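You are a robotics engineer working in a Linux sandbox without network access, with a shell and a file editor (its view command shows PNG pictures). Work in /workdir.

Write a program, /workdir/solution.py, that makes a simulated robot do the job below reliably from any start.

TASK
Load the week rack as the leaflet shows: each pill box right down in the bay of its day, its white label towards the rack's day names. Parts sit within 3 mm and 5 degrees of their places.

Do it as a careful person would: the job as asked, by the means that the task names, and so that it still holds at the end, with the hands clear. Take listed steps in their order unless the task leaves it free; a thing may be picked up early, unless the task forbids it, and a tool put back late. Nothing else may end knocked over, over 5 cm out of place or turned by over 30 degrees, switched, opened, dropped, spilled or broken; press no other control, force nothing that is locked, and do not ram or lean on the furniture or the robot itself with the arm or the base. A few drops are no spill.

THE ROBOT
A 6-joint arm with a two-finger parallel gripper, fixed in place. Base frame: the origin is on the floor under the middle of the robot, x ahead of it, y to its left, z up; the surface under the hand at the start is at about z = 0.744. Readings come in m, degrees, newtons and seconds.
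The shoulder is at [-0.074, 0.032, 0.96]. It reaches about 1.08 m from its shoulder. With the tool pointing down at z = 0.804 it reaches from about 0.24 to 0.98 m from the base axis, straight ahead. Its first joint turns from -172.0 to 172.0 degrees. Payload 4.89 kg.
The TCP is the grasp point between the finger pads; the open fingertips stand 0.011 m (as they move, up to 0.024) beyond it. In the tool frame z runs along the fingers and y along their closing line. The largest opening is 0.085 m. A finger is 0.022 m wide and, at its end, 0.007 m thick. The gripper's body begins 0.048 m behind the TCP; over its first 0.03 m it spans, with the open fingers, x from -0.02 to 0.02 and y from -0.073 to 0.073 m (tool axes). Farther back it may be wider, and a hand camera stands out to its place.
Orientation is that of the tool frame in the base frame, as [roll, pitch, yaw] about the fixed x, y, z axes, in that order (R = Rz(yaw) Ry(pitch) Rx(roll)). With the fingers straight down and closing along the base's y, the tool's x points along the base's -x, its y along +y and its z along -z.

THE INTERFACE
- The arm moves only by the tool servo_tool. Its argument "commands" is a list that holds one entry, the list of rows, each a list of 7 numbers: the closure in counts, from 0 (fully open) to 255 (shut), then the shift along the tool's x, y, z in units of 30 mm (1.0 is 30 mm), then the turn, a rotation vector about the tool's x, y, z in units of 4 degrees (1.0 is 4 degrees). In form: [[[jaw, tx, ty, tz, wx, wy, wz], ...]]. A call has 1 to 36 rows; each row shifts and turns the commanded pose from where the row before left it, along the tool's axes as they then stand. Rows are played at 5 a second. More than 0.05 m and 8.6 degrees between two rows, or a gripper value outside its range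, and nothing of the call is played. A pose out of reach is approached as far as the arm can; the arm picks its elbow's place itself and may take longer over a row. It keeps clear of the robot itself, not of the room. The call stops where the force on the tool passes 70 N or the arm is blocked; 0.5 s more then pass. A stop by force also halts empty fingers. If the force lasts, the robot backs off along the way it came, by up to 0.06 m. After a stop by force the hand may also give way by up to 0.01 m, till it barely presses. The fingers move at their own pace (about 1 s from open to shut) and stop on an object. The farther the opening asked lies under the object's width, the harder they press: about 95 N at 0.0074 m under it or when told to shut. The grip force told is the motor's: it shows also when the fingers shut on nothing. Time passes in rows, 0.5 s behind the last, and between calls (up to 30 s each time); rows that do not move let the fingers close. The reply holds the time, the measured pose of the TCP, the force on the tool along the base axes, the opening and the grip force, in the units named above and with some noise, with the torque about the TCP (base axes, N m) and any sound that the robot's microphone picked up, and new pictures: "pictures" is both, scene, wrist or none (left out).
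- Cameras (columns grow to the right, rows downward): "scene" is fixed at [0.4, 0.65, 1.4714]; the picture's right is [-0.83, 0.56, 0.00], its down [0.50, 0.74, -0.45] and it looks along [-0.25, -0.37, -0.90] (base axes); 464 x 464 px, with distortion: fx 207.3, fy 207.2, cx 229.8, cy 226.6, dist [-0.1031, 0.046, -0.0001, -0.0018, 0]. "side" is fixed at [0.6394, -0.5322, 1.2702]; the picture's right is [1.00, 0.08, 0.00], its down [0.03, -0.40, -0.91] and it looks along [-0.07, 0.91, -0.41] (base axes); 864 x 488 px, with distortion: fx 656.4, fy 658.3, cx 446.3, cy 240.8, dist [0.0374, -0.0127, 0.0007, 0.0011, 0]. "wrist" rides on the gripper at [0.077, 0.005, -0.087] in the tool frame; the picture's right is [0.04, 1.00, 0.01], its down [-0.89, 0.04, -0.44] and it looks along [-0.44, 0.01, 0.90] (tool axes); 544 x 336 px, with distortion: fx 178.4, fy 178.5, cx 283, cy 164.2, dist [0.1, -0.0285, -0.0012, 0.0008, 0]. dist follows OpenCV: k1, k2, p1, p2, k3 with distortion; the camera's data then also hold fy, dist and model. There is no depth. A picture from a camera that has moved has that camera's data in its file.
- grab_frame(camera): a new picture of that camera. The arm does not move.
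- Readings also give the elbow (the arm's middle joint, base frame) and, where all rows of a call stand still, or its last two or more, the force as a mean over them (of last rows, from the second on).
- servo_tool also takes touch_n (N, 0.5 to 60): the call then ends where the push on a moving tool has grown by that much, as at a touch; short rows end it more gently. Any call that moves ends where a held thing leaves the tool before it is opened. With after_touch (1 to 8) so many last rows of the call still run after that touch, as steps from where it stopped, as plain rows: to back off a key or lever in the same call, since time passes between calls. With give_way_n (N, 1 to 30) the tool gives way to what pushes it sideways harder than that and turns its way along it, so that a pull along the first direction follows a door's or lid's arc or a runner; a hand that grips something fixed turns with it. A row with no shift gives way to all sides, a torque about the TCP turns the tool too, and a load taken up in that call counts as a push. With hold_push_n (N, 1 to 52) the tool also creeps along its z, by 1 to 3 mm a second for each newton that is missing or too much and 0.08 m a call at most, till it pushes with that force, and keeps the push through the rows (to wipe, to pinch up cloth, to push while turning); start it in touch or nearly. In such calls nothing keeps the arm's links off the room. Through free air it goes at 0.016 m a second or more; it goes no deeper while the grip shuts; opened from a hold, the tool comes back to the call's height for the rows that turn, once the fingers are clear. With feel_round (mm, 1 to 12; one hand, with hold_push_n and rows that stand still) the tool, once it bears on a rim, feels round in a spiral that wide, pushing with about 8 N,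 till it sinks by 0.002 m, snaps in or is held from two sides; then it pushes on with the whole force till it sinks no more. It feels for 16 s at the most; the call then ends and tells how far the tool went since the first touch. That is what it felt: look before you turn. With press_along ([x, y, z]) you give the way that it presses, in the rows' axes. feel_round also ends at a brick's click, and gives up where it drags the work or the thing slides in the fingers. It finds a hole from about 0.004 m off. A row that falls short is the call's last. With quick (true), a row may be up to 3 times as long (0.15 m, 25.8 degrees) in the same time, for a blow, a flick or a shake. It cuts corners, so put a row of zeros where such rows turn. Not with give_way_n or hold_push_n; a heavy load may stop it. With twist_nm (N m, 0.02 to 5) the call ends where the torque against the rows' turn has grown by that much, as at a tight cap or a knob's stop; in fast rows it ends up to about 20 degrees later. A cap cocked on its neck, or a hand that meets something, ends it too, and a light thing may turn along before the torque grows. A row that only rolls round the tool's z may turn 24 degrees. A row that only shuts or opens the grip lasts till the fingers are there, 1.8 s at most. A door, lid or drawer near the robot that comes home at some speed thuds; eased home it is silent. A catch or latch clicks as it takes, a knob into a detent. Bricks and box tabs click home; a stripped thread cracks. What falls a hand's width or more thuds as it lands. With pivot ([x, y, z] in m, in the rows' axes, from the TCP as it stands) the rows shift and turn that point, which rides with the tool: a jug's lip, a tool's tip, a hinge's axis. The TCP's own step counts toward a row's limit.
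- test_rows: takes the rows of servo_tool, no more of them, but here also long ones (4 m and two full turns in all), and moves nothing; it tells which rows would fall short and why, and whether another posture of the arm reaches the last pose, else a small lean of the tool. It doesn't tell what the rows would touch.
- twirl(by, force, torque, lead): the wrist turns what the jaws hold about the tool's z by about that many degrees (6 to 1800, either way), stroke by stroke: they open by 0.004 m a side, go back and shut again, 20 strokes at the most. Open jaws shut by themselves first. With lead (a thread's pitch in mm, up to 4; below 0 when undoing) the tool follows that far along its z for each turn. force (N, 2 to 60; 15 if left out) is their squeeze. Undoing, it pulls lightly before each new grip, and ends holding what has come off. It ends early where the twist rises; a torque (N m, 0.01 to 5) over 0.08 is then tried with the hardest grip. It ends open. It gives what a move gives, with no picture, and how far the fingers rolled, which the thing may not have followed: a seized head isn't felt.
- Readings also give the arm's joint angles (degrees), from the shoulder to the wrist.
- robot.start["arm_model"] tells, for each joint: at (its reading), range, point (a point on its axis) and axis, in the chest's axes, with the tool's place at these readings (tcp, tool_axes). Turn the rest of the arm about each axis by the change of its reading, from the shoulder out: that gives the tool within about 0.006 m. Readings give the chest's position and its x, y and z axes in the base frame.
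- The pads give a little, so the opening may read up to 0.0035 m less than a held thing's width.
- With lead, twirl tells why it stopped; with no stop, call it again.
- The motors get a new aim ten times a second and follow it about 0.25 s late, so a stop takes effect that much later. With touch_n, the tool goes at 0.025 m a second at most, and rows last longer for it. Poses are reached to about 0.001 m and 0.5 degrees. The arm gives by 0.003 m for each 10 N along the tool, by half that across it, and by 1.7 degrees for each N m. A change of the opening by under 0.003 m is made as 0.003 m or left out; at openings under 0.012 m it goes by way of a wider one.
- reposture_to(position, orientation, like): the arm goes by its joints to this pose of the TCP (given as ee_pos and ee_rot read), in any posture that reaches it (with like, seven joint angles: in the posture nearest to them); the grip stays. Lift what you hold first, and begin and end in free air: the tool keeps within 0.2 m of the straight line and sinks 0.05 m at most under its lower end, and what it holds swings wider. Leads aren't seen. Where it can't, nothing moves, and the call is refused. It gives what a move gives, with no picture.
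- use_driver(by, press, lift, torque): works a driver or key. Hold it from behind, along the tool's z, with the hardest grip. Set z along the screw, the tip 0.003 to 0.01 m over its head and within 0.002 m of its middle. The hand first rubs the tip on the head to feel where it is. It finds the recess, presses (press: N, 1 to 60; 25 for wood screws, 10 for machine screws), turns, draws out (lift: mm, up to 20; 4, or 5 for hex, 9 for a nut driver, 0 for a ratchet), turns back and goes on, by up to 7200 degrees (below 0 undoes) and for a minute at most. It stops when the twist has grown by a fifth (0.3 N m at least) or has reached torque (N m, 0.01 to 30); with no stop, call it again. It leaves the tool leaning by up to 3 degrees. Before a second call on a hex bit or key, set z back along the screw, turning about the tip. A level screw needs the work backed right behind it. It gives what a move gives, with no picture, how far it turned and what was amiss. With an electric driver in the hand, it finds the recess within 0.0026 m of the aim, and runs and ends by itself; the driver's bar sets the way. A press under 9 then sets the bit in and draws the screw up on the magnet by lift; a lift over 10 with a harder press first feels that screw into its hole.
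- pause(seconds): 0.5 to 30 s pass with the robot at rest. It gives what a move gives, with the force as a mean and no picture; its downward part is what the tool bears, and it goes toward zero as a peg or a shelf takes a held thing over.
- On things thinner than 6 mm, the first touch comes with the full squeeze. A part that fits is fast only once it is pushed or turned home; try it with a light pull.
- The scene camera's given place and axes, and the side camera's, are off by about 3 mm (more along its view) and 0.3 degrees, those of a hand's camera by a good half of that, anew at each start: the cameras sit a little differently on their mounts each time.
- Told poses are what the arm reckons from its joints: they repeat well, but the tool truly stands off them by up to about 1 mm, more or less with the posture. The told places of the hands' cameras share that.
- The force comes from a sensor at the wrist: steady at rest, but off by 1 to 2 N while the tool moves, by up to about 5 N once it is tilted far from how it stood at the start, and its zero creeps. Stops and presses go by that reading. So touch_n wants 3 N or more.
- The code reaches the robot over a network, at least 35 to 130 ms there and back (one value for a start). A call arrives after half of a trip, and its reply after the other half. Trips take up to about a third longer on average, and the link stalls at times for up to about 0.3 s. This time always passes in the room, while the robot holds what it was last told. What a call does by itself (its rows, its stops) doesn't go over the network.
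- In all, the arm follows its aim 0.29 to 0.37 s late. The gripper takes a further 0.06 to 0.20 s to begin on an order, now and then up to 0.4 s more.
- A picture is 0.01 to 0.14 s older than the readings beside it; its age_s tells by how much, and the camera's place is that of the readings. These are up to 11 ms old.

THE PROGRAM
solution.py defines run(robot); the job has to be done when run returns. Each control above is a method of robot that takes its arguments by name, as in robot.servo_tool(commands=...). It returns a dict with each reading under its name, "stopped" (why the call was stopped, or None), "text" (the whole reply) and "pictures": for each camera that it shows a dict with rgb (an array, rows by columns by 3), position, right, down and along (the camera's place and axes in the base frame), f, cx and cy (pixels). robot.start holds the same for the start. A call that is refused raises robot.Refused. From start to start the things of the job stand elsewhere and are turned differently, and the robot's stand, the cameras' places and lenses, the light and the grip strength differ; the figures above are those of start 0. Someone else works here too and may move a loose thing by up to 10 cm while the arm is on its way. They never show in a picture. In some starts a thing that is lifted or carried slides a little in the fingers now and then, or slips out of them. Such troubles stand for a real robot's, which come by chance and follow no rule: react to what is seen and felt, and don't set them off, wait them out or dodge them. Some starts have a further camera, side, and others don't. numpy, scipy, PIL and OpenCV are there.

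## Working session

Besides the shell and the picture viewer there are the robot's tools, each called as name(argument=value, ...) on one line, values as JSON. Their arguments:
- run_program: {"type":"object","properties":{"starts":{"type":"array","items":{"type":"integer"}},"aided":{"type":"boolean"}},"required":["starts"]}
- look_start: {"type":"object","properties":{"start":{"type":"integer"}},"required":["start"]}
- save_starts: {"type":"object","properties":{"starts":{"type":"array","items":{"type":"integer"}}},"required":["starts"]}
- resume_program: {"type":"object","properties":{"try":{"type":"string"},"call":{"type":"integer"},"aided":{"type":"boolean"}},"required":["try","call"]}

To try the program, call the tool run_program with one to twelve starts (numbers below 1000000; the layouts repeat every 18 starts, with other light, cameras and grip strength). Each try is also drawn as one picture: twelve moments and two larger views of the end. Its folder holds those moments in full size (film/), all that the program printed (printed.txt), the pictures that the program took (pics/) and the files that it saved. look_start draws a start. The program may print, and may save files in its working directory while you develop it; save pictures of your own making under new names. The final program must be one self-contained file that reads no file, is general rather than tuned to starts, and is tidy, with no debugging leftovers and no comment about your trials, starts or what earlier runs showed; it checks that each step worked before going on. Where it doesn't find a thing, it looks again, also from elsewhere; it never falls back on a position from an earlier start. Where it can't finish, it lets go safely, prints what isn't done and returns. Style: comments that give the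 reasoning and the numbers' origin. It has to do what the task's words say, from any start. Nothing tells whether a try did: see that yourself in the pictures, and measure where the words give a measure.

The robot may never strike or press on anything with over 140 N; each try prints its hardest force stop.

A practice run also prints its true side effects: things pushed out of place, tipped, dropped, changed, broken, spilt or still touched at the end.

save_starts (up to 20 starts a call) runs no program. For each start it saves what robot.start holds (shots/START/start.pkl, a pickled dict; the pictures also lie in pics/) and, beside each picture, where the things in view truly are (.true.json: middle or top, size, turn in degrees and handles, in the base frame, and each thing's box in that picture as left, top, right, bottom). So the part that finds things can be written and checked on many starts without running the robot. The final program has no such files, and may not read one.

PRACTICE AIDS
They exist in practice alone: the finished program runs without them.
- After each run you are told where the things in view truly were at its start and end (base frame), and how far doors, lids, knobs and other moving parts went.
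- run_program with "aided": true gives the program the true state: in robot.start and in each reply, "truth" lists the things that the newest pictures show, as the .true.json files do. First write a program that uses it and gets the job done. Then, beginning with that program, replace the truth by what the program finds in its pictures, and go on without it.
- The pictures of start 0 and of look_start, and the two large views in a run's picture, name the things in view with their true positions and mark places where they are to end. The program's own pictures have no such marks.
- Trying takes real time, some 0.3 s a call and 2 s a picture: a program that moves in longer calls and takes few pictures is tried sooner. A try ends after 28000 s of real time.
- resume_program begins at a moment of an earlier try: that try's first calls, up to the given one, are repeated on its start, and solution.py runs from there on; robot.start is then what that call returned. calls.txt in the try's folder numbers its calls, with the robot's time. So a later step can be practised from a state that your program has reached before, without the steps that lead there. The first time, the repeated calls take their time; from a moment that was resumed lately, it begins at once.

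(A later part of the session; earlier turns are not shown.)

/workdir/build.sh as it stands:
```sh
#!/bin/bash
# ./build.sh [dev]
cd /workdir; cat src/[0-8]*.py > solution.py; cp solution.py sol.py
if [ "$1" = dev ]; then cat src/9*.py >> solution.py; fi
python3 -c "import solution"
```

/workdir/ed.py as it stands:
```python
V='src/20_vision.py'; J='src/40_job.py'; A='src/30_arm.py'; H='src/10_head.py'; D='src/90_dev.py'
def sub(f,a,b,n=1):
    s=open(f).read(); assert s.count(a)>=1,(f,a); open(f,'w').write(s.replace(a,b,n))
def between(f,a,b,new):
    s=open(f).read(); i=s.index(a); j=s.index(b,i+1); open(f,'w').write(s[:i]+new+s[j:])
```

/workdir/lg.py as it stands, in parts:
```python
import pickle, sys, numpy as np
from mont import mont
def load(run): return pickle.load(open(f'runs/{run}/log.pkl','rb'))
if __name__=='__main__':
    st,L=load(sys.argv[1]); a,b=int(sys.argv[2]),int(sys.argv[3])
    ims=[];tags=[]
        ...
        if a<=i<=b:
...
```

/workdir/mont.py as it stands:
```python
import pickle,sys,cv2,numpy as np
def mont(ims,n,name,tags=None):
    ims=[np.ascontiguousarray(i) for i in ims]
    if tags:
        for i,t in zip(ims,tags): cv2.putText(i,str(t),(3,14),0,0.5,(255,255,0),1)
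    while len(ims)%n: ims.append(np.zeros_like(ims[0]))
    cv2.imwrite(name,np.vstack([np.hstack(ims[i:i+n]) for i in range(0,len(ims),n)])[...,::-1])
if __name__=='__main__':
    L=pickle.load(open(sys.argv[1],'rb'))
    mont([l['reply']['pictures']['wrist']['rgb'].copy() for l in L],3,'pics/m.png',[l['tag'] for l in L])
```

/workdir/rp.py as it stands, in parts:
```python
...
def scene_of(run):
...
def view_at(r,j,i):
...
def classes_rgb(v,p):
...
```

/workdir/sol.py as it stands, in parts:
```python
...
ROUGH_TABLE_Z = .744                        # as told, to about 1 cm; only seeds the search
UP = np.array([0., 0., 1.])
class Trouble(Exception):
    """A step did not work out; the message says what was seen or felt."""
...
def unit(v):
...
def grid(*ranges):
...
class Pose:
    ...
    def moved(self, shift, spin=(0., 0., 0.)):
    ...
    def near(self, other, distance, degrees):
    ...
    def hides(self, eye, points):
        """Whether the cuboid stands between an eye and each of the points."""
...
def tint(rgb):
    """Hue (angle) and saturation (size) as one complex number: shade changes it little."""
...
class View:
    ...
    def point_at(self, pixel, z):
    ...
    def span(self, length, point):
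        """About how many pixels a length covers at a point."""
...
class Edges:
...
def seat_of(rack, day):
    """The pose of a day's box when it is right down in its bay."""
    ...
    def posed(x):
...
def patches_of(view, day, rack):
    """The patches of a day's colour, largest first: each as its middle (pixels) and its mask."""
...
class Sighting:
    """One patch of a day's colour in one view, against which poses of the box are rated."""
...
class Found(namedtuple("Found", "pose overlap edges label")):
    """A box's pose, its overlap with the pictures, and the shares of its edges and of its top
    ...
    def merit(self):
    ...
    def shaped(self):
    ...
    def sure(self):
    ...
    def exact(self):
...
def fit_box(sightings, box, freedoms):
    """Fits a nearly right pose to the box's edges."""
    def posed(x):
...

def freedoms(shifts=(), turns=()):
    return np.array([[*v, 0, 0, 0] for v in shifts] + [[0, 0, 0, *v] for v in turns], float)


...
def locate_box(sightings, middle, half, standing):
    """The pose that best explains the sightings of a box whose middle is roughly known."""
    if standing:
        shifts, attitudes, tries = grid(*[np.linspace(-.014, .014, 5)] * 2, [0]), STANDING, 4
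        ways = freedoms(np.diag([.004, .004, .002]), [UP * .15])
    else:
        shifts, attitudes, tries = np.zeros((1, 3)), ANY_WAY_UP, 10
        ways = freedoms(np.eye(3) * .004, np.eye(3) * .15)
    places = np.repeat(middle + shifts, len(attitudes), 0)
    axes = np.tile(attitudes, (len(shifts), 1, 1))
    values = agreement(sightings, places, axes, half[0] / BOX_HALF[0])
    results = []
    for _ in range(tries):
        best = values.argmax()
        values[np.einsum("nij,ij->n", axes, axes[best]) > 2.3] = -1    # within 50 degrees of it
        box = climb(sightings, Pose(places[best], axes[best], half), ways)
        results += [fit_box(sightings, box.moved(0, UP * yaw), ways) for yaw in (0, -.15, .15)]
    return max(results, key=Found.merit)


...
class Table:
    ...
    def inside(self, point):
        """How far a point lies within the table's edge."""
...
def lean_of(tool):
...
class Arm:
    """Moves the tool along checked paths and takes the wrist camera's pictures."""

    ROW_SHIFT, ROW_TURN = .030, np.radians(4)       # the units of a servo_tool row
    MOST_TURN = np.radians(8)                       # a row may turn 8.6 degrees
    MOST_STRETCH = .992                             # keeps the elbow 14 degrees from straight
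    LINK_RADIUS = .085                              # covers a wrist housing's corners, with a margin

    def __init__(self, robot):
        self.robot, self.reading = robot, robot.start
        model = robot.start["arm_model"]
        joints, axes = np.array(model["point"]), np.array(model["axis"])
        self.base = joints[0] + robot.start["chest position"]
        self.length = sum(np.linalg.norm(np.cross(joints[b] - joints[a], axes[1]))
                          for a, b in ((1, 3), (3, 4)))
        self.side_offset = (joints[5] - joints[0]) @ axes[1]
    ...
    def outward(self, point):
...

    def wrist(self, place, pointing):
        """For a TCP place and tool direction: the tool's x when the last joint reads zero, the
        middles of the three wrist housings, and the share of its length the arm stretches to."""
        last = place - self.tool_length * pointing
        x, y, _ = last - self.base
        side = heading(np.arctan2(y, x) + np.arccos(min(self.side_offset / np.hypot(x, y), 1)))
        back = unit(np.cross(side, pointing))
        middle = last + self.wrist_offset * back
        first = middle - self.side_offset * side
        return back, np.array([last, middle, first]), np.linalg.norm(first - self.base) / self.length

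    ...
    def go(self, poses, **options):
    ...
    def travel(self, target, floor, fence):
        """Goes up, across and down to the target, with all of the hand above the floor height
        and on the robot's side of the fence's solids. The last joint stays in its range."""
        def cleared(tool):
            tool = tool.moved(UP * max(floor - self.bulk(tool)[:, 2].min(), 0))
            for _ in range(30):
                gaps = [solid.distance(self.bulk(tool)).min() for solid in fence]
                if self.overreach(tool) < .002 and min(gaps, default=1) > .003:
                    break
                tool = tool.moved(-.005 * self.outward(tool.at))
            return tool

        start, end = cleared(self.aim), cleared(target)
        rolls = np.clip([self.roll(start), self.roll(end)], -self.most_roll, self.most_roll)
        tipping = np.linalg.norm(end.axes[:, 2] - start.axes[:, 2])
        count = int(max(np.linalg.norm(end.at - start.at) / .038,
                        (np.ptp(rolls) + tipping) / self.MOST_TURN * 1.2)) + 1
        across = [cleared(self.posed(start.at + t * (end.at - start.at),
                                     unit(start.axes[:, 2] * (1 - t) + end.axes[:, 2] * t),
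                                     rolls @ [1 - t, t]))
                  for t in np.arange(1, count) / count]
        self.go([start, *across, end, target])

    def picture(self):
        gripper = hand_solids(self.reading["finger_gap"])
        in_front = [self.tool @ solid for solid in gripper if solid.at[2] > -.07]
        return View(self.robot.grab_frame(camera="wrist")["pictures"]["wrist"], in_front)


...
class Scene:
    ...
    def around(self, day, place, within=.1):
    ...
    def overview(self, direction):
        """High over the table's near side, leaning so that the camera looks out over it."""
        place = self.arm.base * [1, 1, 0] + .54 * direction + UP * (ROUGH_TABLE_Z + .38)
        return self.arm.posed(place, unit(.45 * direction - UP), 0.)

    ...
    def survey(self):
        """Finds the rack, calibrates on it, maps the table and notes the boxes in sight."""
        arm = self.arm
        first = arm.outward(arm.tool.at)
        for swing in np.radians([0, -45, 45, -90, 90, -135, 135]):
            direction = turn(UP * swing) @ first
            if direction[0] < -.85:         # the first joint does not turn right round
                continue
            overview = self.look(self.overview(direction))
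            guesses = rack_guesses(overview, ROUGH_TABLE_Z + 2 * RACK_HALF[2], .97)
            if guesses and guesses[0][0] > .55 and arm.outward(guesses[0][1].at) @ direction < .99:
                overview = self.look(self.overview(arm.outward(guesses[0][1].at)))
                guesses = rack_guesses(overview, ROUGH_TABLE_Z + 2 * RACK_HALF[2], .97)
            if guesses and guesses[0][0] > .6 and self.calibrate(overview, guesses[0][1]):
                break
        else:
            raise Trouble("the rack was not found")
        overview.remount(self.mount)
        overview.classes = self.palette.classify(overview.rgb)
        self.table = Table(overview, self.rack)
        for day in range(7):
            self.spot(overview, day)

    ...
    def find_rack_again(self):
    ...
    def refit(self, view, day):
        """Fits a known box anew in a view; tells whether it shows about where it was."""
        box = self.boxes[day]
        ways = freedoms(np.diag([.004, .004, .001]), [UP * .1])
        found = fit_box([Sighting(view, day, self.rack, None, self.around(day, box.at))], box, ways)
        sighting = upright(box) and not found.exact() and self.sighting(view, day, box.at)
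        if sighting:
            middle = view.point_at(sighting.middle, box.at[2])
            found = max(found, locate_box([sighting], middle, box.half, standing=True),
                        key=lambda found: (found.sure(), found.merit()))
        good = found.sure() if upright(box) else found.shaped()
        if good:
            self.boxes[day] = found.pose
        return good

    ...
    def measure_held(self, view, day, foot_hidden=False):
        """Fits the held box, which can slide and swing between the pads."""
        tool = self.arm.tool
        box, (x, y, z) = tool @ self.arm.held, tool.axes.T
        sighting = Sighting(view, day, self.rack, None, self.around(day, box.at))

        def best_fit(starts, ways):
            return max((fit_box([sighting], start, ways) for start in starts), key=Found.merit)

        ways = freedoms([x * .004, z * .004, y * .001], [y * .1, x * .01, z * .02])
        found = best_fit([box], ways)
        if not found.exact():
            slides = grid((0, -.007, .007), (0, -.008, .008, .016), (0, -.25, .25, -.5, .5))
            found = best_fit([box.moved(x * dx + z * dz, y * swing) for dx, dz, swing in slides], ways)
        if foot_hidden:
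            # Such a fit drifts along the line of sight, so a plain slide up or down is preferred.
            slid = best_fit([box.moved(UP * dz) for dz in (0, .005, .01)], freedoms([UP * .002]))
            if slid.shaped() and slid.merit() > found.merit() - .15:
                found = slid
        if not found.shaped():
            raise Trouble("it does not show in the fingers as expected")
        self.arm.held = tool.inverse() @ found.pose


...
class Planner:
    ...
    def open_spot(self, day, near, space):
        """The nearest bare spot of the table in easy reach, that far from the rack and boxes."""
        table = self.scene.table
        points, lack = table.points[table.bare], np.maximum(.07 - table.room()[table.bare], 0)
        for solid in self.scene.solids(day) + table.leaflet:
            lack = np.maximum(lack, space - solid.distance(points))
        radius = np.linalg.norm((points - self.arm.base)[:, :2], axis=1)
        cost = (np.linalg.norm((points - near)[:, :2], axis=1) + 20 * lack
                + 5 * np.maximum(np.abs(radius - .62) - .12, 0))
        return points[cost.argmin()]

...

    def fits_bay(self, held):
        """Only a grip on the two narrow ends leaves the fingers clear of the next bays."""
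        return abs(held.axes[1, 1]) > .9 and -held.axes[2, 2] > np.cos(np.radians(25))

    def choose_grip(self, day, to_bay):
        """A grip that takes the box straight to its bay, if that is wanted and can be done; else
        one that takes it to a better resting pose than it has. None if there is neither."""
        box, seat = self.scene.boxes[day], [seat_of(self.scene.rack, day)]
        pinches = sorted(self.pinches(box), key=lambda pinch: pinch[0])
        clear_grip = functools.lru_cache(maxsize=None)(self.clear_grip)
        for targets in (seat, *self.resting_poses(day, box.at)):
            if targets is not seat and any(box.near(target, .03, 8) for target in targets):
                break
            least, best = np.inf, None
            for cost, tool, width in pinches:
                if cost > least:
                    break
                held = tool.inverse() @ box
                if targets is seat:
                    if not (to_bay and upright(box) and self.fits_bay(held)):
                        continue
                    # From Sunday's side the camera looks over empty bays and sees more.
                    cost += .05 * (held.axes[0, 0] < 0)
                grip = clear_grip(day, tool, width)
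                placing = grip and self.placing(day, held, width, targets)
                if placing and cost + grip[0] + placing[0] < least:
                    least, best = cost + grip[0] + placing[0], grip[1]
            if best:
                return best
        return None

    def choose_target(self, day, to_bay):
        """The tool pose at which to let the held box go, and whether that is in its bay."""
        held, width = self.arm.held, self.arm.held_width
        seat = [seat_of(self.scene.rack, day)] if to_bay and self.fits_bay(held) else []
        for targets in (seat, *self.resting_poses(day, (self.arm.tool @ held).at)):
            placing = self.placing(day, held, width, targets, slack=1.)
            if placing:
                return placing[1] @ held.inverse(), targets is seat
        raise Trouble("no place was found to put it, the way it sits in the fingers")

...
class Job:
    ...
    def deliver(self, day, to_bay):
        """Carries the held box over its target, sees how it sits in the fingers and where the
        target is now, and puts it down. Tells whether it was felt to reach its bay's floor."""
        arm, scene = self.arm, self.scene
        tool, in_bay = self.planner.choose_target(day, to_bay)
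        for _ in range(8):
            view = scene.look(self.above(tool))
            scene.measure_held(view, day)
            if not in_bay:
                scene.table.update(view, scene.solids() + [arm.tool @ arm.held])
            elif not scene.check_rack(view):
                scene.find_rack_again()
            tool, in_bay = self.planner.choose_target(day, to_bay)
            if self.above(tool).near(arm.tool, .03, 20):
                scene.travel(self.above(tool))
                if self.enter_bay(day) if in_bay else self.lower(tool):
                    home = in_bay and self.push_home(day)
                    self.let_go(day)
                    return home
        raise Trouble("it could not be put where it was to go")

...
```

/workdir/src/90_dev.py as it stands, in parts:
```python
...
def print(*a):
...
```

View /workdir/pics/m.png

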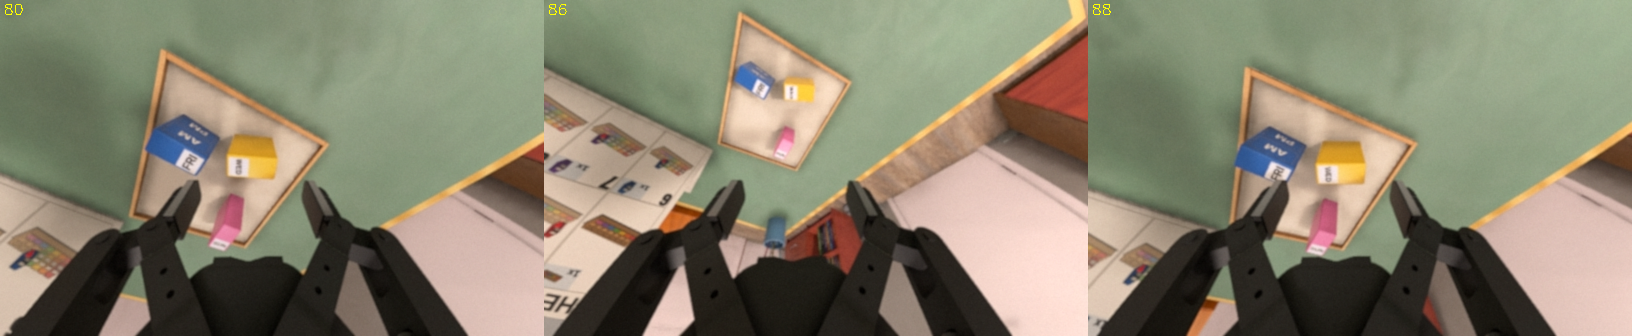

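```bash
cd /workdir && python3 - <<'E'
from ed import *
# --- mast
sub(A,'''    LINK_RADIUS = .085                              # covers a wrist housing's corners, with a margin
''','''    LINK_RADIUS = .085                              # round a wrist housing, with a margin
    # The stand has a mast behind the arm. By test_rows, the elbow stays clear of it while a raised
    # hand is this far out, and the shoulder within this angle of straight ahead.
    CLEAR_RADIUS, CLEAR_BEARING = .6, np.radians(110)
''')
sub(A,'''    def wrist(self, place, pointing):''','''    def radius(self, points):
        return np.linalg.norm((points - self.base)[..., :2], axis=-1)

    def wrist(self, place, pointing):''')
between(A,'''        across = [cleared(self.posed(''','''    def picture''','''        least = min(self.radius(start.at), self.radius(end.at), self.CLEAR_RADIUS)
        across = []
        for t in np.arange(1, count) / count:
            place = start.at + t * (end.at - start.at)
            place += self.outward(place) * max(least - self.radius(place), 0)
            pointing = unit(start.axes[:, 2] * (1 - t) + end.axes[:, 2] * t)
            across.append(cleared(self.posed(place, pointing, rolls @ [1 - t, t])))
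        self.go([start, *across, end, target])
        if not self.tool.near(target, .03, 10):
            raise Trouble("the arm fell short of where it was sent")

''')
sub(J,'''        place = self.arm.base * [1, 1, 0] + .54 * direction + UP * (ROUGH_TABLE_Z + .38)
        return self.arm.posed(place, unit(.45 * direction - UP), 0.)''','''        arm = self.arm
        place = arm.base * [1, 1, 0] + arm.CLEAR_RADIUS * direction + UP * (ROUGH_TABLE_Z + .38)
        return arm.posed(place, unit(.3 * direction - UP), 0.)''')
sub(J,'''            if direction[0] < -.85:         # the first joint does not turn right round
                continue''','''            if direction[0] < np.cos(arm.CLEAR_BEARING):
                continue''')
sub(J,'''        radius = np.linalg.norm((points - self.arm.base)[:, :2], axis=1)
        cost = (np.linalg.norm((points - near)[:, :2], axis=1) + 20 * lack
                + 5 * np.maximum(np.abs(radius - .62) - .12, 0))''','''        cost = (np.linalg.norm((points - near)[:, :2], axis=1) + 20 * lack
                + 5 * np.maximum(np.abs(self.arm.radius(points) - .62) - .12, 0))''')
# --- hysteresis
between(J,'''    def fits_bay''','''    def choose_grip''','''    def fits_bay(self, held, slack=0.):
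        """Only a grip on the two narrow ends leaves the fingers clear of the next bays. It has to
        be nearly upright, too, or the box's foot is hidden from the camera behind its top."""
        return abs(held.axes[1, 1]) > .9 and lean_of(held) < np.radians(15 + 8 * slack)

''')
sub(J,'''if to_bay and self.fits_bay(held) else []''','''if to_bay and self.fits_bay(held, slack=1.) else []''')
sub(J,'''                scene.find_rack_again()
            tool, in_bay = self.planner.choose_target(day, to_bay)''','''                scene.find_rack_again()
            tool, in_bay = self.planner.choose_target(day, in_bay)''')
# --- refit in the bay at any height
sub(J,'''        box = self.boxes[day]
        ways = freedoms(np.diag([.004, .004, .001]), [UP * .1])
        found = fit_box([Sighting(view, day, self.rack, None, self.around(day, box.at))], box, ways)
''','''        box = self.boxes[day]
        ways = freedoms(np.diag([.004, .004, .001]), [UP * .1])
        sightings = [Sighting(view, day, self.rack, None, self.around(day, box.at))]
        found = fit_box(sightings, box, ways)
        if self.in_bay(day) and not found.sure():       # it may have stuck at any height
            starts = [seat_of(self.rack, day).moved(UP * z) for z in np.arange(0, self.entered, .006)]
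            found = best_fit(sightings, starts, ways)
''')
between(J,'''        sighting = Sighting(view, day, self.rack, None, self.around(day, box.at))

        def best_fit''','''        if not found.shaped():
            raise Trouble("it does not show in the fingers''','''        sightings = [Sighting(view, day, self.rack, None, self.around(day, box.at))]
        ways = freedoms([x * .004, z * .004, y * .001], [y * .1, x * .01, z * .02])
        found = fit_box(sightings, box, ways)
        if not found.exact():
            slides = grid((0, -.007, .007), (0, -.008, .008, .016), (0, -.25, .25, -.5, .5))
            starts = [box.moved(x * dx + z * dz, y * swing) for dx, dz, swing in slides]
            found = best_fit(sightings, starts, ways)
        if foot_hidden:
            # Such a fit drifts along the line of sight, so a plain slide up or down is preferred.
            starts = [box.moved(UP * dz) for dz in (0, .005, .01)]
            slid = best_fit(sightings, starts, freedoms([UP * .002]))
            if slid.shaped() and slid.merit() > found.merit() - .15:
                found = slid
''')
sub(V,'''def freedoms(shifts''','''def best_fit(sightings, starts, freedoms):
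    return max((fit_box(sightings, start, freedoms) for start in starts), key=Found.merit)


def freedoms(shifts''')
sub(V,'''    results = []
    for _ in range(tries):''','''    starts = []
    for _ in range(tries):''')
sub(V,'''        results += [fit_box(sightings, box.moved(0, UP * yaw), ways) for yaw in (0, -.15, .15)]
    return max(results, key=Found.merit)''','''        starts += [box.moved(0, UP * yaw) for yaw in (0, -.15, .15)]
    return best_fit(sightings, starts, ways)''')
E
./build.sh dev
```

```text
(no output)
```

run_program(starts=[7,18,19,20,21,22,23,24,26,27,28,33], aided=true)

```text
start 7: the program ran to its end; ended at 315 s after 166 calls; force stops 0; side effects: none; picture: runs/012_start7/film.png
truly, at the start (base frame, m): week rack middle [0.44, 0.716, 0.748], turned -128.0 degrees; monday pill box middle [0.875, 0.486, 0.761], turned 44.0 degrees; tuesday pill box middle [0.203, 0.797, 0.766], turned -139.0 degrees; wednesday pill box middle [0.363, 0.813, 0.761], turned -58.0 degrees; thursday pill box middle [0.156, 0.86, 0.766], turned -115.0 degrees; friday pill box middle [0.692, 0.537, 0.766], turned -101.0 degrees; saturday pill box middle [0.671, 0.436, 0.766], turned 8.0 degrees; sunday pill box middle [0.179, 0.961, 0.766], turned -151.0 degrees
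truly, at the end (base frame, m): week rack middle [0.44, 0.716, 0.748], turned -128.0 degrees; monday pill box middle [0.503, 0.776, 0.769], turned -128.0 degrees; tuesday pill box middle [0.485, 0.753, 0.769], turned -128.0 degrees; wednesday pill box middle [0.468, 0.731, 0.769], turned -128.0 degrees; thursday pill box middle [0.45, 0.708, 0.769], turned -128.0 degrees; friday pill box middle [0.433, 0.686, 0.769], turned -128.0 degrees; saturday pill box middle [0.415, 0.663, 0.769], turned -128.0 degrees; sunday pill box middle [0.397, 0.64, 0.769], turned -128.0 degrees; pill rack leaflet middle [0.665, 0.851, 0.866], turned -45.0 degrees; pill box tray middle [0.19, 0.862, 0.739], turned -36.0 degrees; chemist tray middle [0.699, 0.47, 0.739], turned -31.0 degrees
All seven boxes are right down in their bays.

start 18: the program ran to its end; ended at 443 s after 207 calls; force stops 0; side effects: none; picture: runs/012_start18/film.png
truly, at the start (base frame, m): week rack middle [0.584, 0.381, 0.76], turned -148.0 degrees; monday pill box middle [0.905, 0.137, 0.774], turned 123.0 degrees; tuesday pill box middle [0.43, 0.716, 0.779], turned -97.0 degrees; wednesday pill box middle [0.492, 0.612, 0.774], turned -49.0 degrees; thursday pill box middle [0.411, 0.62, 0.779], turned -178.0 degrees; friday pill box middle [0.816, 0.264, 0.779], turned 38.0 degrees; saturday pill box middle [0.331, 0.682, 0.779], turned 21.0 degrees; sunday pill box middle [0.704, 0.139, 0.779], turned -96.0 degrees
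truly, at the end (base frame, m): week rack middle [0.584, 0.381, 0.76], turned -148.0 degrees; monday pill box middle [0.67, 0.418, 0.783], turned -148.0 degrees; tuesday pill box middle [0.644, 0.402, 0.783], turned -148.0 degrees; wednesday pill box middle [0.618, 0.385, 0.783], turned -147.0 degrees; thursday pill box middle [0.592, 0.369, 0.783], turned -147.0 degrees; friday pill box middle [0.565, 0.352, 0.783], turned -147.0 degrees; saturday pill box middle [0.54, 0.336, 0.783], turned -148.0 degrees; sunday pill box middle [0.514, 0.319, 0.783], turned -148.0 degrees; chemist tray middle [0.733, 0.216, 0.751], turned -37.0 degrees
Monday's box: it slipped out of the fingers
Tuesday's box: it slipped out of the fingers
Tuesday's box: it does not show in the fingers as expected
All seven boxes are right down in their bays.

start 19: the program ran to its end; ended at 664 s after 297 calls; force stops 0; side effects: none; picture: runs/012_start19/film.png
truly, at the start (base frame, m): week rack middle [0.572, 0.452, 0.761], turned 118.0 degrees; monday pill box middle [0.374, 0.766, 0.78], turned 114.0 degrees; tuesday pill box middle [0.793, 0.248, 0.78], turned 89.0 degrees; wednesday pill box middle [0.469, 0.799, 0.78], turned 80.0 degrees; thursday pill box middle [0.734, 0.286, 0.78], turned 104.0 degrees; friday pill box middle [0.658, 0.214, 0.78], turned 173.0 degrees; saturday pill box middle [0.416, 0.738, 0.78], turned -62.0 degrees; sunday pill box middle [0.343, 0.846, 0.78], turned -27.0 degrees; chemist tray middle [0.724, 0.244, 0.752], turned -62.0 degrees
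truly, at the end (base frame, m): week rack middle [0.564, 0.451, 0.761], turned 114.0 degrees; monday pill box middle [0.589, 0.362, 0.785], turned 114.0 degrees; tuesday pill box middle [0.577, 0.39, 0.784], turned 114.0 degrees; wednesday pill box middle [0.564, 0.418, 0.784], turned 114.0 degrees; thursday pill box middle [0.552, 0.446, 0.785], turned 114.0 degrees; friday pill box middle [0.539, 0.474, 0.784], turned 114.0 degrees; saturday pill box middle [0.526, 0.502, 0.784], turned 114.0 degrees; sunday pill box middle [0.514, 0.53, 0.784], turned 115.0 degrees; chemist tray middle [0.724, 0.244, 0.752], turned -62.0 degrees
Monday's box: it slipped out of the fingers
Monday's box: it slipped out of the fingers
Tuesday's box: it slipped out of the fingers
All seven boxes are right down in their bays.

start 20: the program ran to its end; ended at 331 s after 168 calls; force stops 0; side effects: none; picture: runs/012_start20/film.png
truly, at the start (base frame, m): week rack middle [0.442, 0.505, 0.755], turned -40.0 degrees; monday pill box middle [0.684, 0.284, 0.774], turned 66.0 degrees; tuesday pill box middle [0.334, 0.762, 0.774], turned 30.0 degrees; wednesday pill box middle [0.41, 0.722, 0.769], turned 108.0 degrees; thursday pill box middle [0.625, 0.45, 0.769], turned 82.0 degrees; friday pill box middle [0.341, 0.657, 0.769], turned 110.0 degrees; saturday pill box middle [0.775, 0.346, 0.774], turned 172.0 degrees; sunday pill box middle [0.224, 0.717, 0.774], turned -75.0 degrees; pill box tray middle [0.243, 0.756, 0.746], turned -47.0 degrees
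truly, at the end (base frame, m): week rack middle [0.442, 0.505, 0.755], turned -40.0 degrees; monday pill box middle [0.382, 0.574, 0.778], turned -40.0 degrees; tuesday pill box middle [0.405, 0.555, 0.778], turned -40.0 degrees; wednesday pill box middle [0.428, 0.535, 0.778], turned -40.0 degrees; thursday pill box middle [0.452, 0.516, 0.778], turned -40.0 degrees; friday pill box middle [0.475, 0.497, 0.778], turned -40.0 degrees; saturday pill box middle [0.498, 0.477, 0.778], turned -40.0 degrees; sunday pill box middle [0.521, 0.457, 0.778], turned -40.0 degrees; pill box tray middle [0.243, 0.756, 0.746], turned -47.0 degrees; chemist tray middle [0.737, 0.337, 0.746], turned -58.0 degrees
Sunday's box: it slipped out of the fingers
All seven boxes are right down in their bays.

start 21: the program ran to its end; ended at 614 s after 279 calls; force stops 0; side effects: none; picture: runs/012_start21/film.png
truly, at the start (base frame, m): week rack middle [0.605, 0.498, 0.757], turned -6.0 degrees; monday pill box middle [0.913, 0.127, 0.776], turned 6.0 degrees; tuesday pill box middle [0.514, 0.721, 0.776], turned -113.0 degrees; wednesday pill box middle [0.451, 0.671, 0.776], turned -159.0 degrees; thursday pill box middle [0.441, 0.725, 0.776], turned 91.0 degrees; friday pill box middle [0.846, 0.177, 0.776], turned 75.0 degrees; saturday pill box middle [0.865, 0.046, 0.776], turned -152.0 degrees; sunday pill box middle [0.414, 0.815, 0.771], turned -107.0 degrees
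truly, at the end (base frame, m): week rack middle [0.605, 0.498, 0.757], turned -6.0 degrees; monday pill box middle [0.515, 0.522, 0.78], turned -6.0 degrees; tuesday pill box middle [0.546, 0.519, 0.78], turned -7.0 degrees; wednesday pill box middle [0.577, 0.516, 0.78], turned -7.0 degrees; thursday pill box middle [0.607, 0.512, 0.78], turned -6.0 degrees; friday pill box middle [0.637, 0.509, 0.78], turned -6.0 degrees; saturday pill box middle [0.668, 0.506, 0.78], turned -5.0 degrees; sunday pill box middle [0.699, 0.502, 0.78], turned -5.0 degrees; pill box tray middle [0.488, 0.693, 0.748], turned -75.0 degrees; pill rack leaflet middle [0.885, 0.607, 0.874], turned -64.0 degrees
Thursday's box: it slipped out of the fingers
Thursday's box: it does not show where it was
Saturday's box: it slipped out of the fingers
Saturday's box: it slipped out of the fingers
Sunday's box: it slipped out of the fingers
All seven boxes are right down in their bays.

start 22: the program ran to its end; ended at 390 s after 192 calls; force stops 0; side effects: none; picture: runs/012_start22/film.png
truly, at the start (base frame, m): week rack middle [0.339, 0.719, 0.762], turned -178.0 degrees; monday pill box middle [0.781, 0.457, 0.78], turned 119.0 degrees; tuesday pill box middle [0.669, 0.418, 0.78], turned 172.0 degrees; wednesday pill box middle [0.176, 0.854, 0.78], turned 150.0 degrees; thursday pill box middle [0.515, 0.595, 0.775], turned 24.0 degrees; friday pill box middle [0.087, 0.779, 0.78], turned -31.0 degrees; saturday pill box middle [0.046, 0.824, 0.78], turned 67.0 degrees; sunday pill box middle [0.018, 0.96, 0.775], turned 122.0 degrees; chemist tray middle [0.707, 0.448, 0.753], turned -48.0 degrees
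truly, at the end (base frame, m): week rack middle [0.339, 0.719, 0.762], turned -178.0 degrees; monday pill box middle [0.427, 0.71, 0.784], turned -177.0 degrees; tuesday pill box middle [0.398, 0.708, 0.784], turned -178.0 degrees; wednesday pill box middle [0.369, 0.707, 0.784], turned -176.0 degrees; thursday pill box middle [0.339, 0.706, 0.784], turned -177.0 degrees; friday pill box middle [0.31, 0.705, 0.784], turned -178.0 degrees; saturday pill box middle [0.281, 0.703, 0.784], turned -178.0 degrees; sunday pill box middle [0.252, 0.702, 0.784], turned -178.0 degrees; pill box tray middle [0.089, 0.836, 0.753], turned -39.0 degrees; pill rack leaflet middle [0.48, 0.958, 0.88], turned -31.0 degrees
Tuesday's box: it slipped out of the fingers
Saturday's box: it slipped out of the fingers
All seven boxes are right down in their bays.

start 23: the program ran to its end; ended at 401 s after 196 calls; force stops 0; side effects: none; picture: runs/012_start23/film.png
truly, at the start (base frame, m): week rack middle [0.55, 0.608, 0.748], turned -21.0 degrees; monday pill box middle [0.702, 0.334, 0.766], turned -27.0 degrees; tuesday pill box middle [0.272, 0.807, 0.766], turned -21.0 degrees; wednesday pill box middle [0.414, 0.764, 0.761], turned -69.0 degrees; thursday pill box middle [0.668, 0.508, 0.761], turned 143.0 degrees; friday pill box middle [0.307, 0.92, 0.766], turned 135.0 degrees; saturday pill box middle [0.218, 0.859, 0.766], turned 73.0 degrees; sunday pill box middle [0.796, 0.353, 0.766], turned -90.0 degrees; chemist tray middle [0.737, 0.346, 0.738], turned -66.0 degrees
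truly, at the end (base frame, m): week rack middle [0.55, 0.608, 0.748], turned -21.0 degrees; monday pill box middle [0.471, 0.653, 0.77], turned -21.0 degrees; tuesday pill box middle [0.499, 0.642, 0.77], turned -22.0 degrees; wednesday pill box middle [0.527, 0.632, 0.77], turned -21.0 degrees; thursday pill box middle [0.555, 0.621, 0.77], turned -22.0 degrees; friday pill box middle [0.583, 0.61, 0.77], turned -21.0 degrees; saturday pill box middle [0.611, 0.599, 0.77], turned -21.0 degrees; sunday pill box middle [0.64, 0.588, 0.77], turned -21.0 degrees; chemist tray middle [0.737, 0.346, 0.738], turned -66.0 degrees; pill rack leaflet middle [0.739, 0.809, 0.865], turned -47.0 degrees
All seven boxes are right down in their bays.

start 24: the program ran to its end; ended at 412 s after 187 calls; force stops 0; side effects: none; picture: runs/012_start24/film.png
truly, at the start (base frame, m): week rack middle [0.501, 0.484, 0.748], turned -52.0 degrees; monday pill box middle [0.829, 0.216, 0.762], turned 7.0 degrees; tuesday pill box middle [0.277, 0.877, 0.762], turned 138.0 degrees; wednesday pill box middle [0.348, 0.708, 0.767], turned -10.0 degrees; thursday pill box middle [0.72, 0.309, 0.767], turned -159.0 degrees; friday pill box middle [0.292, 0.651, 0.767], turned 172.0 degrees; saturday pill box middle [0.759, 0.424, 0.767], turned -32.0 degrees; sunday pill box middle [0.329, 0.796, 0.767], turned 31.0 degrees; chemist tray middle [0.731, 0.36, 0.739], turned -38.0 degrees
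truly, at the end (base frame, m): week rack middle [0.502, 0.485, 0.748], turned -52.0 degrees; monday pill box middle [0.458, 0.564, 0.77], turned -52.0 degrees; tuesday pill box middle [0.277, 0.877, 0.762], turned 138.0 degrees; wednesday pill box middle [0.495, 0.517, 0.77], turned -52.0 degrees; thursday pill box middle [0.513, 0.493, 0.77], turned -52.0 degrees; friday pill box middle [0.531, 0.47, 0.77], turned -52.0 degrees; saturday pill box middle [0.55, 0.447, 0.77], turned -52.0 degrees; sunday pill box middle [0.568, 0.423, 0.77], turned -52.0 degrees; chemist tray middle [0.731, 0.36, 0.739], turned -38.0 degrees; pill box tray middle [0.305, 0.717, 0.739], turned -58.0 degrees
Tuesday's box is nowhere to be seen
Tuesday's box: it does not show where it was
Tuesday's box is nowhere to be seen
Tuesday's box is nowhere to be seen
Not seen right down in their bays: Tuesday

start 26: the program ran to its end; ended at 344 s after 174 calls; force stops 0; side effects: none; picture: runs/012_start26/film.png
truly, at the start (base frame, m): week rack middle [0.451, 0.632, 0.746], turned 9.0 degrees; monday pill box middle [0.297, 0.963, 0.764], turned -121.0 degrees; tuesday pill box middle [0.797, 0.432, 0.764], turned 170.0 degrees; wednesday pill box middle [0.189, 0.874, 0.764], turned 78.0 degrees; thursday pill box middle [0.658, 0.653, 0.759], turned 175.0 degrees; friday pill box middle [0.252, 0.854, 0.764], turned -133.0 degrees; saturday pill box middle [0.757, 0.514, 0.764], turned 44.0 degrees; sunday pill box middle [0.236, 0.973, 0.764], turned 143.0 degrees
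truly, at the end (base frame, m): week rack middle [0.453, 0.633, 0.746], turned 9.0 degrees; monday pill box middle [0.365, 0.633, 0.767], turned 8.0 degrees; tuesday pill box middle [0.394, 0.637, 0.767], turned 9.0 degrees; wednesday pill box middle [0.423, 0.641, 0.767], turned 9.0 degrees; thursday pill box middle [0.451, 0.646, 0.767], turned 8.0 degrees; friday pill box middle [0.48, 0.65, 0.767], turned 9.0 degrees; saturday pill box middle [0.508, 0.655, 0.767], turned 8.0 degrees; sunday pill box middle [0.537, 0.659, 0.767], turned 9.0 degrees
All seven boxes are right down in their bays.

start 27: the program ran to its end; ended at 286 s after 145 calls; force stops 0; side effects: none; picture: runs/012_start27/film.png
truly, at the start (base frame, m): week rack middle [0.575, 0.443, 0.764], turned 54.0 degrees; monday pill box middle [0.371, 0.867, 0.783], turned 36.0 degrees; tuesday pill box middle [0.746, 0.221, 0.783], turned 53.0 degrees; wednesday pill box middle [0.51, 0.692, 0.777], turned -159.0 degrees; thursday pill box middle [0.732, 0.408, 0.777], turned -175.0 degrees; friday pill box middle [0.323, 0.838, 0.783], turned -60.0 degrees; saturday pill box middle [0.848, 0.321, 0.783], turned 21.0 degrees; sunday pill box middle [0.426, 0.794, 0.783], turned 162.0 degrees
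truly, at the end (base frame, m): week rack middle [0.575, 0.443, 0.764], turned 54.0 degrees; monday pill box middle [0.511, 0.377, 0.786], turned 54.0 degrees; tuesday pill box middle [0.529, 0.402, 0.786], turned 55.0 degrees; wednesday pill box middle [0.546, 0.427, 0.786], turned 55.0 degrees; thursday pill box middle [0.564, 0.452, 0.786], turned 55.0 degrees; friday pill box middle [0.582, 0.476, 0.786], turned 54.0 degrees; saturday pill box middle [0.599, 0.501, 0.786], turned 54.0 degrees; sunday pill box middle [0.617, 0.525, 0.786], turned 54.0 degrees; chemist tray middle [0.809, 0.241, 0.755], turned -56.0 degrees
All seven boxes are right down in their bays.

start 28: the program ran to its end; ended at 671 s after 291 calls; force stops 0; side effects: none; picture: runs/012_start28/film.png
truly, at the start (base frame, m): week rack middle [0.503, 0.664, 0.758], turned -166.0 degrees; monday pill box middle [0.892, 0.367, 0.772], turned -63.0 degrees; tuesday pill box middle [0.31, 0.847, 0.777], turned 43.0 degrees; wednesday pill box middle [0.298, 0.771, 0.777], turned 49.0 degrees; thursday pill box middle [0.227, 0.842, 0.777], turned 178.0 degrees; friday pill box middle [0.318, 0.689, 0.772], turned 85.0 degrees; saturday pill box middle [0.653, 0.47, 0.777], turned -156.0 degrees; sunday pill box middle [0.765, 0.492, 0.777], turned -123.0 degrees
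truly, at the end (base frame, m): week rack middle [0.503, 0.664, 0.758], turned -166.0 degrees; monday pill box middle [0.591, 0.672, 0.78], turned -166.0 degrees; tuesday pill box middle [0.563, 0.665, 0.78], turned -166.0 degrees; wednesday pill box middle [0.534, 0.658, 0.78], turned -166.0 degrees; thursday pill box middle [0.506, 0.651, 0.78], turned -166.0 degrees; friday pill box middle [0.477, 0.644, 0.78], turned -166.0 degrees; saturday pill box middle [0.449, 0.637, 0.78], turned -167.0 degrees; sunday pill box middle [0.421, 0.63, 0.78], turned -167.0 degrees; chemist tray middle [0.699, 0.469, 0.75], turned -52.0 degrees; pill box tray middle [0.262, 0.82, 0.75], turned -89.0 degrees; pill rack leaflet middle [0.743, 0.781, 0.876], turned -51.0 degrees
Wednesday's box: it slipped out of the fingers
Wednesday's box: it slipped out of the fingers
Saturday's box: it slipped out of the fingers
All seven boxes are right down in their bays.

start 33: the program ran to its end; ended at 396 s after 189 calls; force stops 0; side effects: none; picture: runs/012_start33/film.png
truly, at the start (base frame, m): week rack middle [0.507, 0.517, 0.762], turned -53.0 degrees; monday pill box middle [0.743, 0.359, 0.781], turned 137.0 degrees; tuesday pill box middle [0.662, 0.281, 0.781], turned -95.0 degrees; wednesday pill box middle [0.346, 0.659, 0.781], turned 178.0 degrees; thursday pill box middle [0.263, 0.7, 0.781], turned -110.0 degrees; friday pill box middle [0.373, 0.724, 0.781], turned 179.0 degrees; saturday pill box middle [0.688, 0.392, 0.781], turned 163.0 degrees; sunday pill box middle [0.345, 0.925, 0.776], turned -124.0 degrees
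truly, at the end (base frame, m): week rack middle [0.507, 0.517, 0.762], turned -53.0 degrees; monday pill box middle [0.465, 0.597, 0.785], turned -54.0 degrees; tuesday pill box middle [0.483, 0.573, 0.785], turned -53.0 degrees; wednesday pill box middle [0.501, 0.549, 0.785], turned -53.0 degrees; thursday pill box middle [0.519, 0.525, 0.785], turned -53.0 degrees; friday pill box middle [0.537, 0.501, 0.785], turned -53.0 degrees; saturday pill box middle [0.555, 0.477, 0.785], turned -53.0 degrees; sunday pill box middle [0.573, 0.453, 0.785], turned -53.0 degrees; chemist tray middle [0.7, 0.348, 0.753], turned -52.0 degrees; pill box tray middle [0.305, 0.712, 0.753], turned -32.0 degrees; pill rack leaflet middle [0.732, 0.697, 0.879], turned -45.0 degrees
All seven boxes are right down in their bays.
```

```bash
cd /workdir && grep -n "spot 1\|inspect 1\|locate6\|refit 1\|PRINT\|calib\|leaflet" runs/012_start24/dev.txt | cut -c1-200 | head -70
```

```text
1:[15] calibrate -> True (3, (<502.8 485.3 747.6|0.0 0.0 -51.6>, 0.9883, [ 0.0011  0.0013 -0.0013 -0.0026  0.0086 -0.004 ]))
2:[15] find_leaflet -> (<722.0 780.0 856.9|-20.0 -0.0 -47.3>) 
4:[15] spot 1 -> () (0, None)
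11:[17] spot 1 -> () (0, None)
30:[33] spot 1 -> () (0, None)
37:[35] spot 1 -> () (0, None)
39:[37] spot 1 -> () (0, None)
41:[39] spot 1 -> () (0, None)
43:[42] spot 1 -> () (0, None)
45:[45] spot 1 -> () (0, None)
47:[47] spot 1 -> () (0, None)
48:[47] PRINT Tuesday's box is nowhere to be seen
50:[50] spot 1 -> ([0.2859 0.8789 0.7635]) (12, Found(<278.1 874.4 762.9|0.0 0.0 141.3> ov0.79 ed1.00 lb0.00))
66:[66] spot 1 -> ([0.457  0.5576 0.7635]) (12, Found(<460.0 561.7 756.8|0.0 0.0 -80.8> ov0.44 ed0.83 lb0.00))
70:[68] spot 1 -> () (0, None)
86:[84] spot 1 -> () (12, Found(<456.9 564.4 769.4|0.0 0.0 -51.4> ov0.54 ed0.73 lb1.00))
90:[86] refit 1 -> False (1, Found(<456.9 564.4 769.4|0.0 0.0 -51.4> ov0.00 ed0.00 lb0.00))
91:[86] spot 1 -> () (0, None)
106:[102] refit 1 -> False (13, Found(<457.0 565.1 767.0|0.0 0.0 -58.6> ov0.83 ed1.00 lb0.00))
107:[102] spot 1 -> ([0.4557 0.5743 0.7635]) (12, Found(<457.6 564.4 759.8|0.0 0.0 -57.3> ov0.70 ed0.79 lb0.00))
124:[120] refit 1 -> False (13, Found(<471.9 563.9 766.5|0.0 0.0 96.0> ov0.45 ed0.00 lb0.00))
125:[120] spot 1 -> () (12, Found(<461.9 562.7 764.2|0.0 0.0 -113.6> ov0.00 ed0.00 lb0.00))
142:[138] refit 1 -> False (1, Found(<456.9 564.4 769.4|0.0 0.0 -51.4> ov0.00 ed0.00 lb0.00))
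143:[138] spot 1 -> () (0, None)
161:[142] refit 1 -> False (13, Found(<458.6 564.1 763.9|0.0 0.0 -57.3> ov0.62 ed0.53 lb0.20))
162:[142] PRINT Tuesday's box: it does not show where it was
164:[146] spot 1 -> () (0, None)
166:[148] spot 1 -> () (0, None)
168:[150] spot 1 -> () (0, None)
170:[152] spot 1 -> () (0, None)
172:[155] spot 1 -> () (0, None)
174:[158] spot 1 -> () (0, None)
176:[160] spot 1 -> ([0.4658 0.556  0.7635]) (12, Found(<456.6 563.1 759.1|0.0 0.0 -52.0> ov0.59 ed0.71 lb0.00))
177:[162] inspect 1 -> False (0, None)
178:[162] PRINT Tuesday's box is nowhere to be seen
193:[166] spot 1 -> () (0, None)
195:[168] spot 1 -> ([0.4647 0.5549 0.7635]) (12, Found(<461.5 567.8 758.6|0.0 0.0 -57.1> ov0.44 ed0.71 lb0.80))
196:[172] locate6 2 Found(<464.0 555.4 745.5|-17.6 37.1 121.2> ov0.36 ed0.75 lb0.00)
197:[172] inspect 1 -> False (30, None)
199:[174] spot 1 -> () (0, None)
201:[176] spot 1 -> () (0, None)
203:[179] spot 1 -> () (0, None)
205:[182] spot 1 -> () (0, None)
207:[184] spot 1 -> ([0.4631 0.5533 0.7635]) (12, Found(<457.4 564.0 763.0|0.0 0.0 129.8> ov0.74 ed0.62 lb0.00))
208:[184] PRINT Tuesday's box is nowhere to be seen
222:[187] PRINT Not seen right down in their bays: Tuesday
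```

```bash
cd /workdir && cat > t_cls.py <<'E'
from rp import *
from mont import mont
import sys
r,j=scene_of(sys.argv[1]); p=j.scene.palette
np.set_printoptions(precision=3,suppress=True)
print(p.white); print(p.colours); t=tint(p.colours/p.white); print(np.degrees(np.angle(t)),abs(t))
ims=[];tags=[]
idx=[int(a) for a in sys.argv[2:]]
vs=[view_at(r,j,i) for i in idx]
mont([np.uint8(v.rgb*255) for v in vs]+[classes_rgb(v,p) for v in vs],len(idx),'pics/m.png',idx+idx)
E
python3 t_cls.py 012_start24 33 50 84
```

```text
[1.035 1.055 0.91 ]
[[0.824 0.291 0.243]
 [0.97  0.564 0.204]
 [0.952 0.836 0.205]
 [0.352 0.661 0.264]
 [0.243 0.445 0.71 ]
 [0.489 0.345 0.643]
 [0.912 0.546 0.668]
 [0.751 0.626 0.386]
 [0.451 0.56  0.469]]
[   0.974   26.147   48.983  111.23  -140.58   -97.085  -35.762   33.775
  170.35 ] [0.664 0.76  0.755 0.537 0.7   0.537 0.412 0.415 0.18 ]
```

View /workdir/pics/m.png

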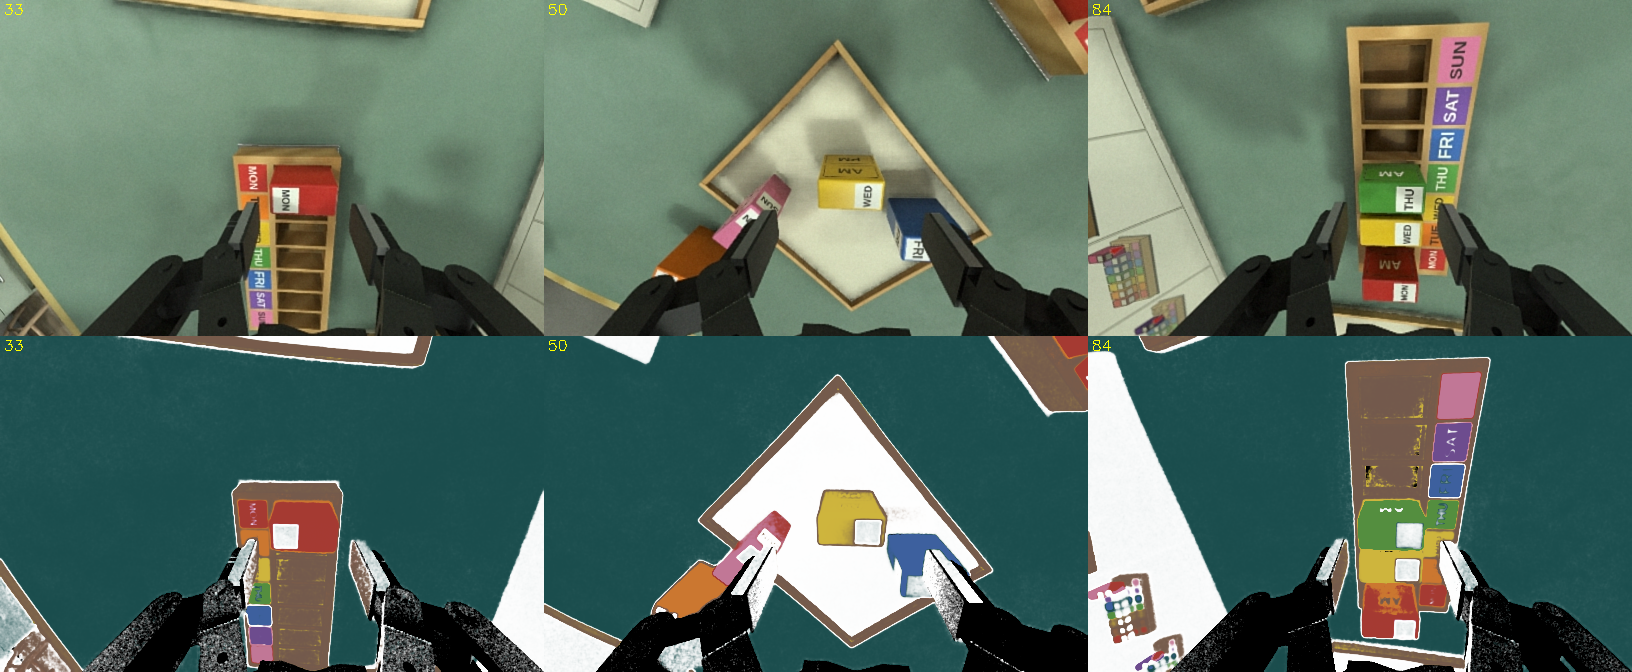

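```bash
cd /workdir && python3 t_cls.py 012_start24 35 37 42 >/dev/null; python3 - <<'E'
from rp import *
r,j=scene_of('012_start24'); s=j.scene
print(s.table.outline[:,0].round(2).tolist())
for i in (35,37,42):
    v=view_at(r,j,i)
    for m,mask in patches_of(v,1,s.rack)[:4]:
        pl=v.point_at(m,.765); print(i,m.round(),pl.round(3),(v.classes[1]*mask).sum()/v.span(1.,pl)**2,s.table.inside(pl),[x.hides(v.camera.at,pl) for x in s.table.leaflet])
E
```

```text
[[1.190000057220459, 0.3799999952316284], [1.100000023841858, 0.5799999833106995], [1.0800000429153442, 0.6000000238418579], [1.0800000429153442, 0.6000000238418579], [0.41999998688697815, 1.2200000286102295], [0.4000000059604645, 1.2400000095367432], [0.3799999952316284, 1.2400000095367432], [0.3100000023841858, 1.1200000047683716], [0.30000001192092896, 1.1100000143051147], [0.27000001072883606, 1.0199999809265137], [0.25999999046325684, 1.0099999904632568], [0.25999999046325684, 0.9800000190734863], [0.2800000011920929, 0.5600000023841858], [0.6299999952316284, -0.03999999910593033], [0.6399999856948853, -0.03999999910593033], [0.7799999713897705, -0.05000000074505806], [0.800000011920929, -0.05000000074505806], [0.8100000023841858, -0.03999999910593033], [0.8199999928474426, -0.03999999910593033], [0.8999999761581421, 0.05000000074505806], [1.1200000047683716, 0.2800000011920929], [1.159999966621399, 0.3400000035762787], [1.190000057220459, 0.36000001430511475]]
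35 [506. 104.] [0.275 0.871 0.765] 0.0024140620184252715 0.004439974028235956 [np.False_]
35 [343. 319.] [1.45  1.491 0.765] 0.0034377178002090785 -0.9005764659124498 [np.False_]
35 [535. 207.] [0.387 1.311 0.765] 0.0010384870395919656 -0.0705878734588623 [np.False_]
35 [309. 303.] [1.367 1.171 0.765] 0.0006350263658054242 -0.6103235733432919 [np.True_]
37 [418. 240.] [0.061 1.332 0.765] 0.014693129006807219 -0.31966199975918913 [np.False_]
37 [313. 178.] [0.272 0.867 0.765] 0.001372330254028472 0.001263448466496227 [np.False_]
37 [ 69. 316.] [1.762 1.098 0.765] 0.0007273862011181525 -0.8366127939137428 [np.True_]
37 [185. 118.] [0.445 0.563 0.765] 0.000230763830389437 0.1378826691703865 [np.False_]
42 [ 25. 254.] [0.816 1.194 0.765] 0.021665110490461652 -0.25071912633811755 [np.False_]
42 [281. 282.] [-0.074  1.488  0.765] 0.03520428930677401 -0.5131890850361139 [np.False_]
42 [152. 184.] [0.27  0.874 0.765] 0.0013672736401714987 -0.00017710589275446613 [np.False_]
42 [248. 294.] [0.086 1.607 0.765] 0.0017041698820047019 -0.4669308842499668 [np.False_]
```

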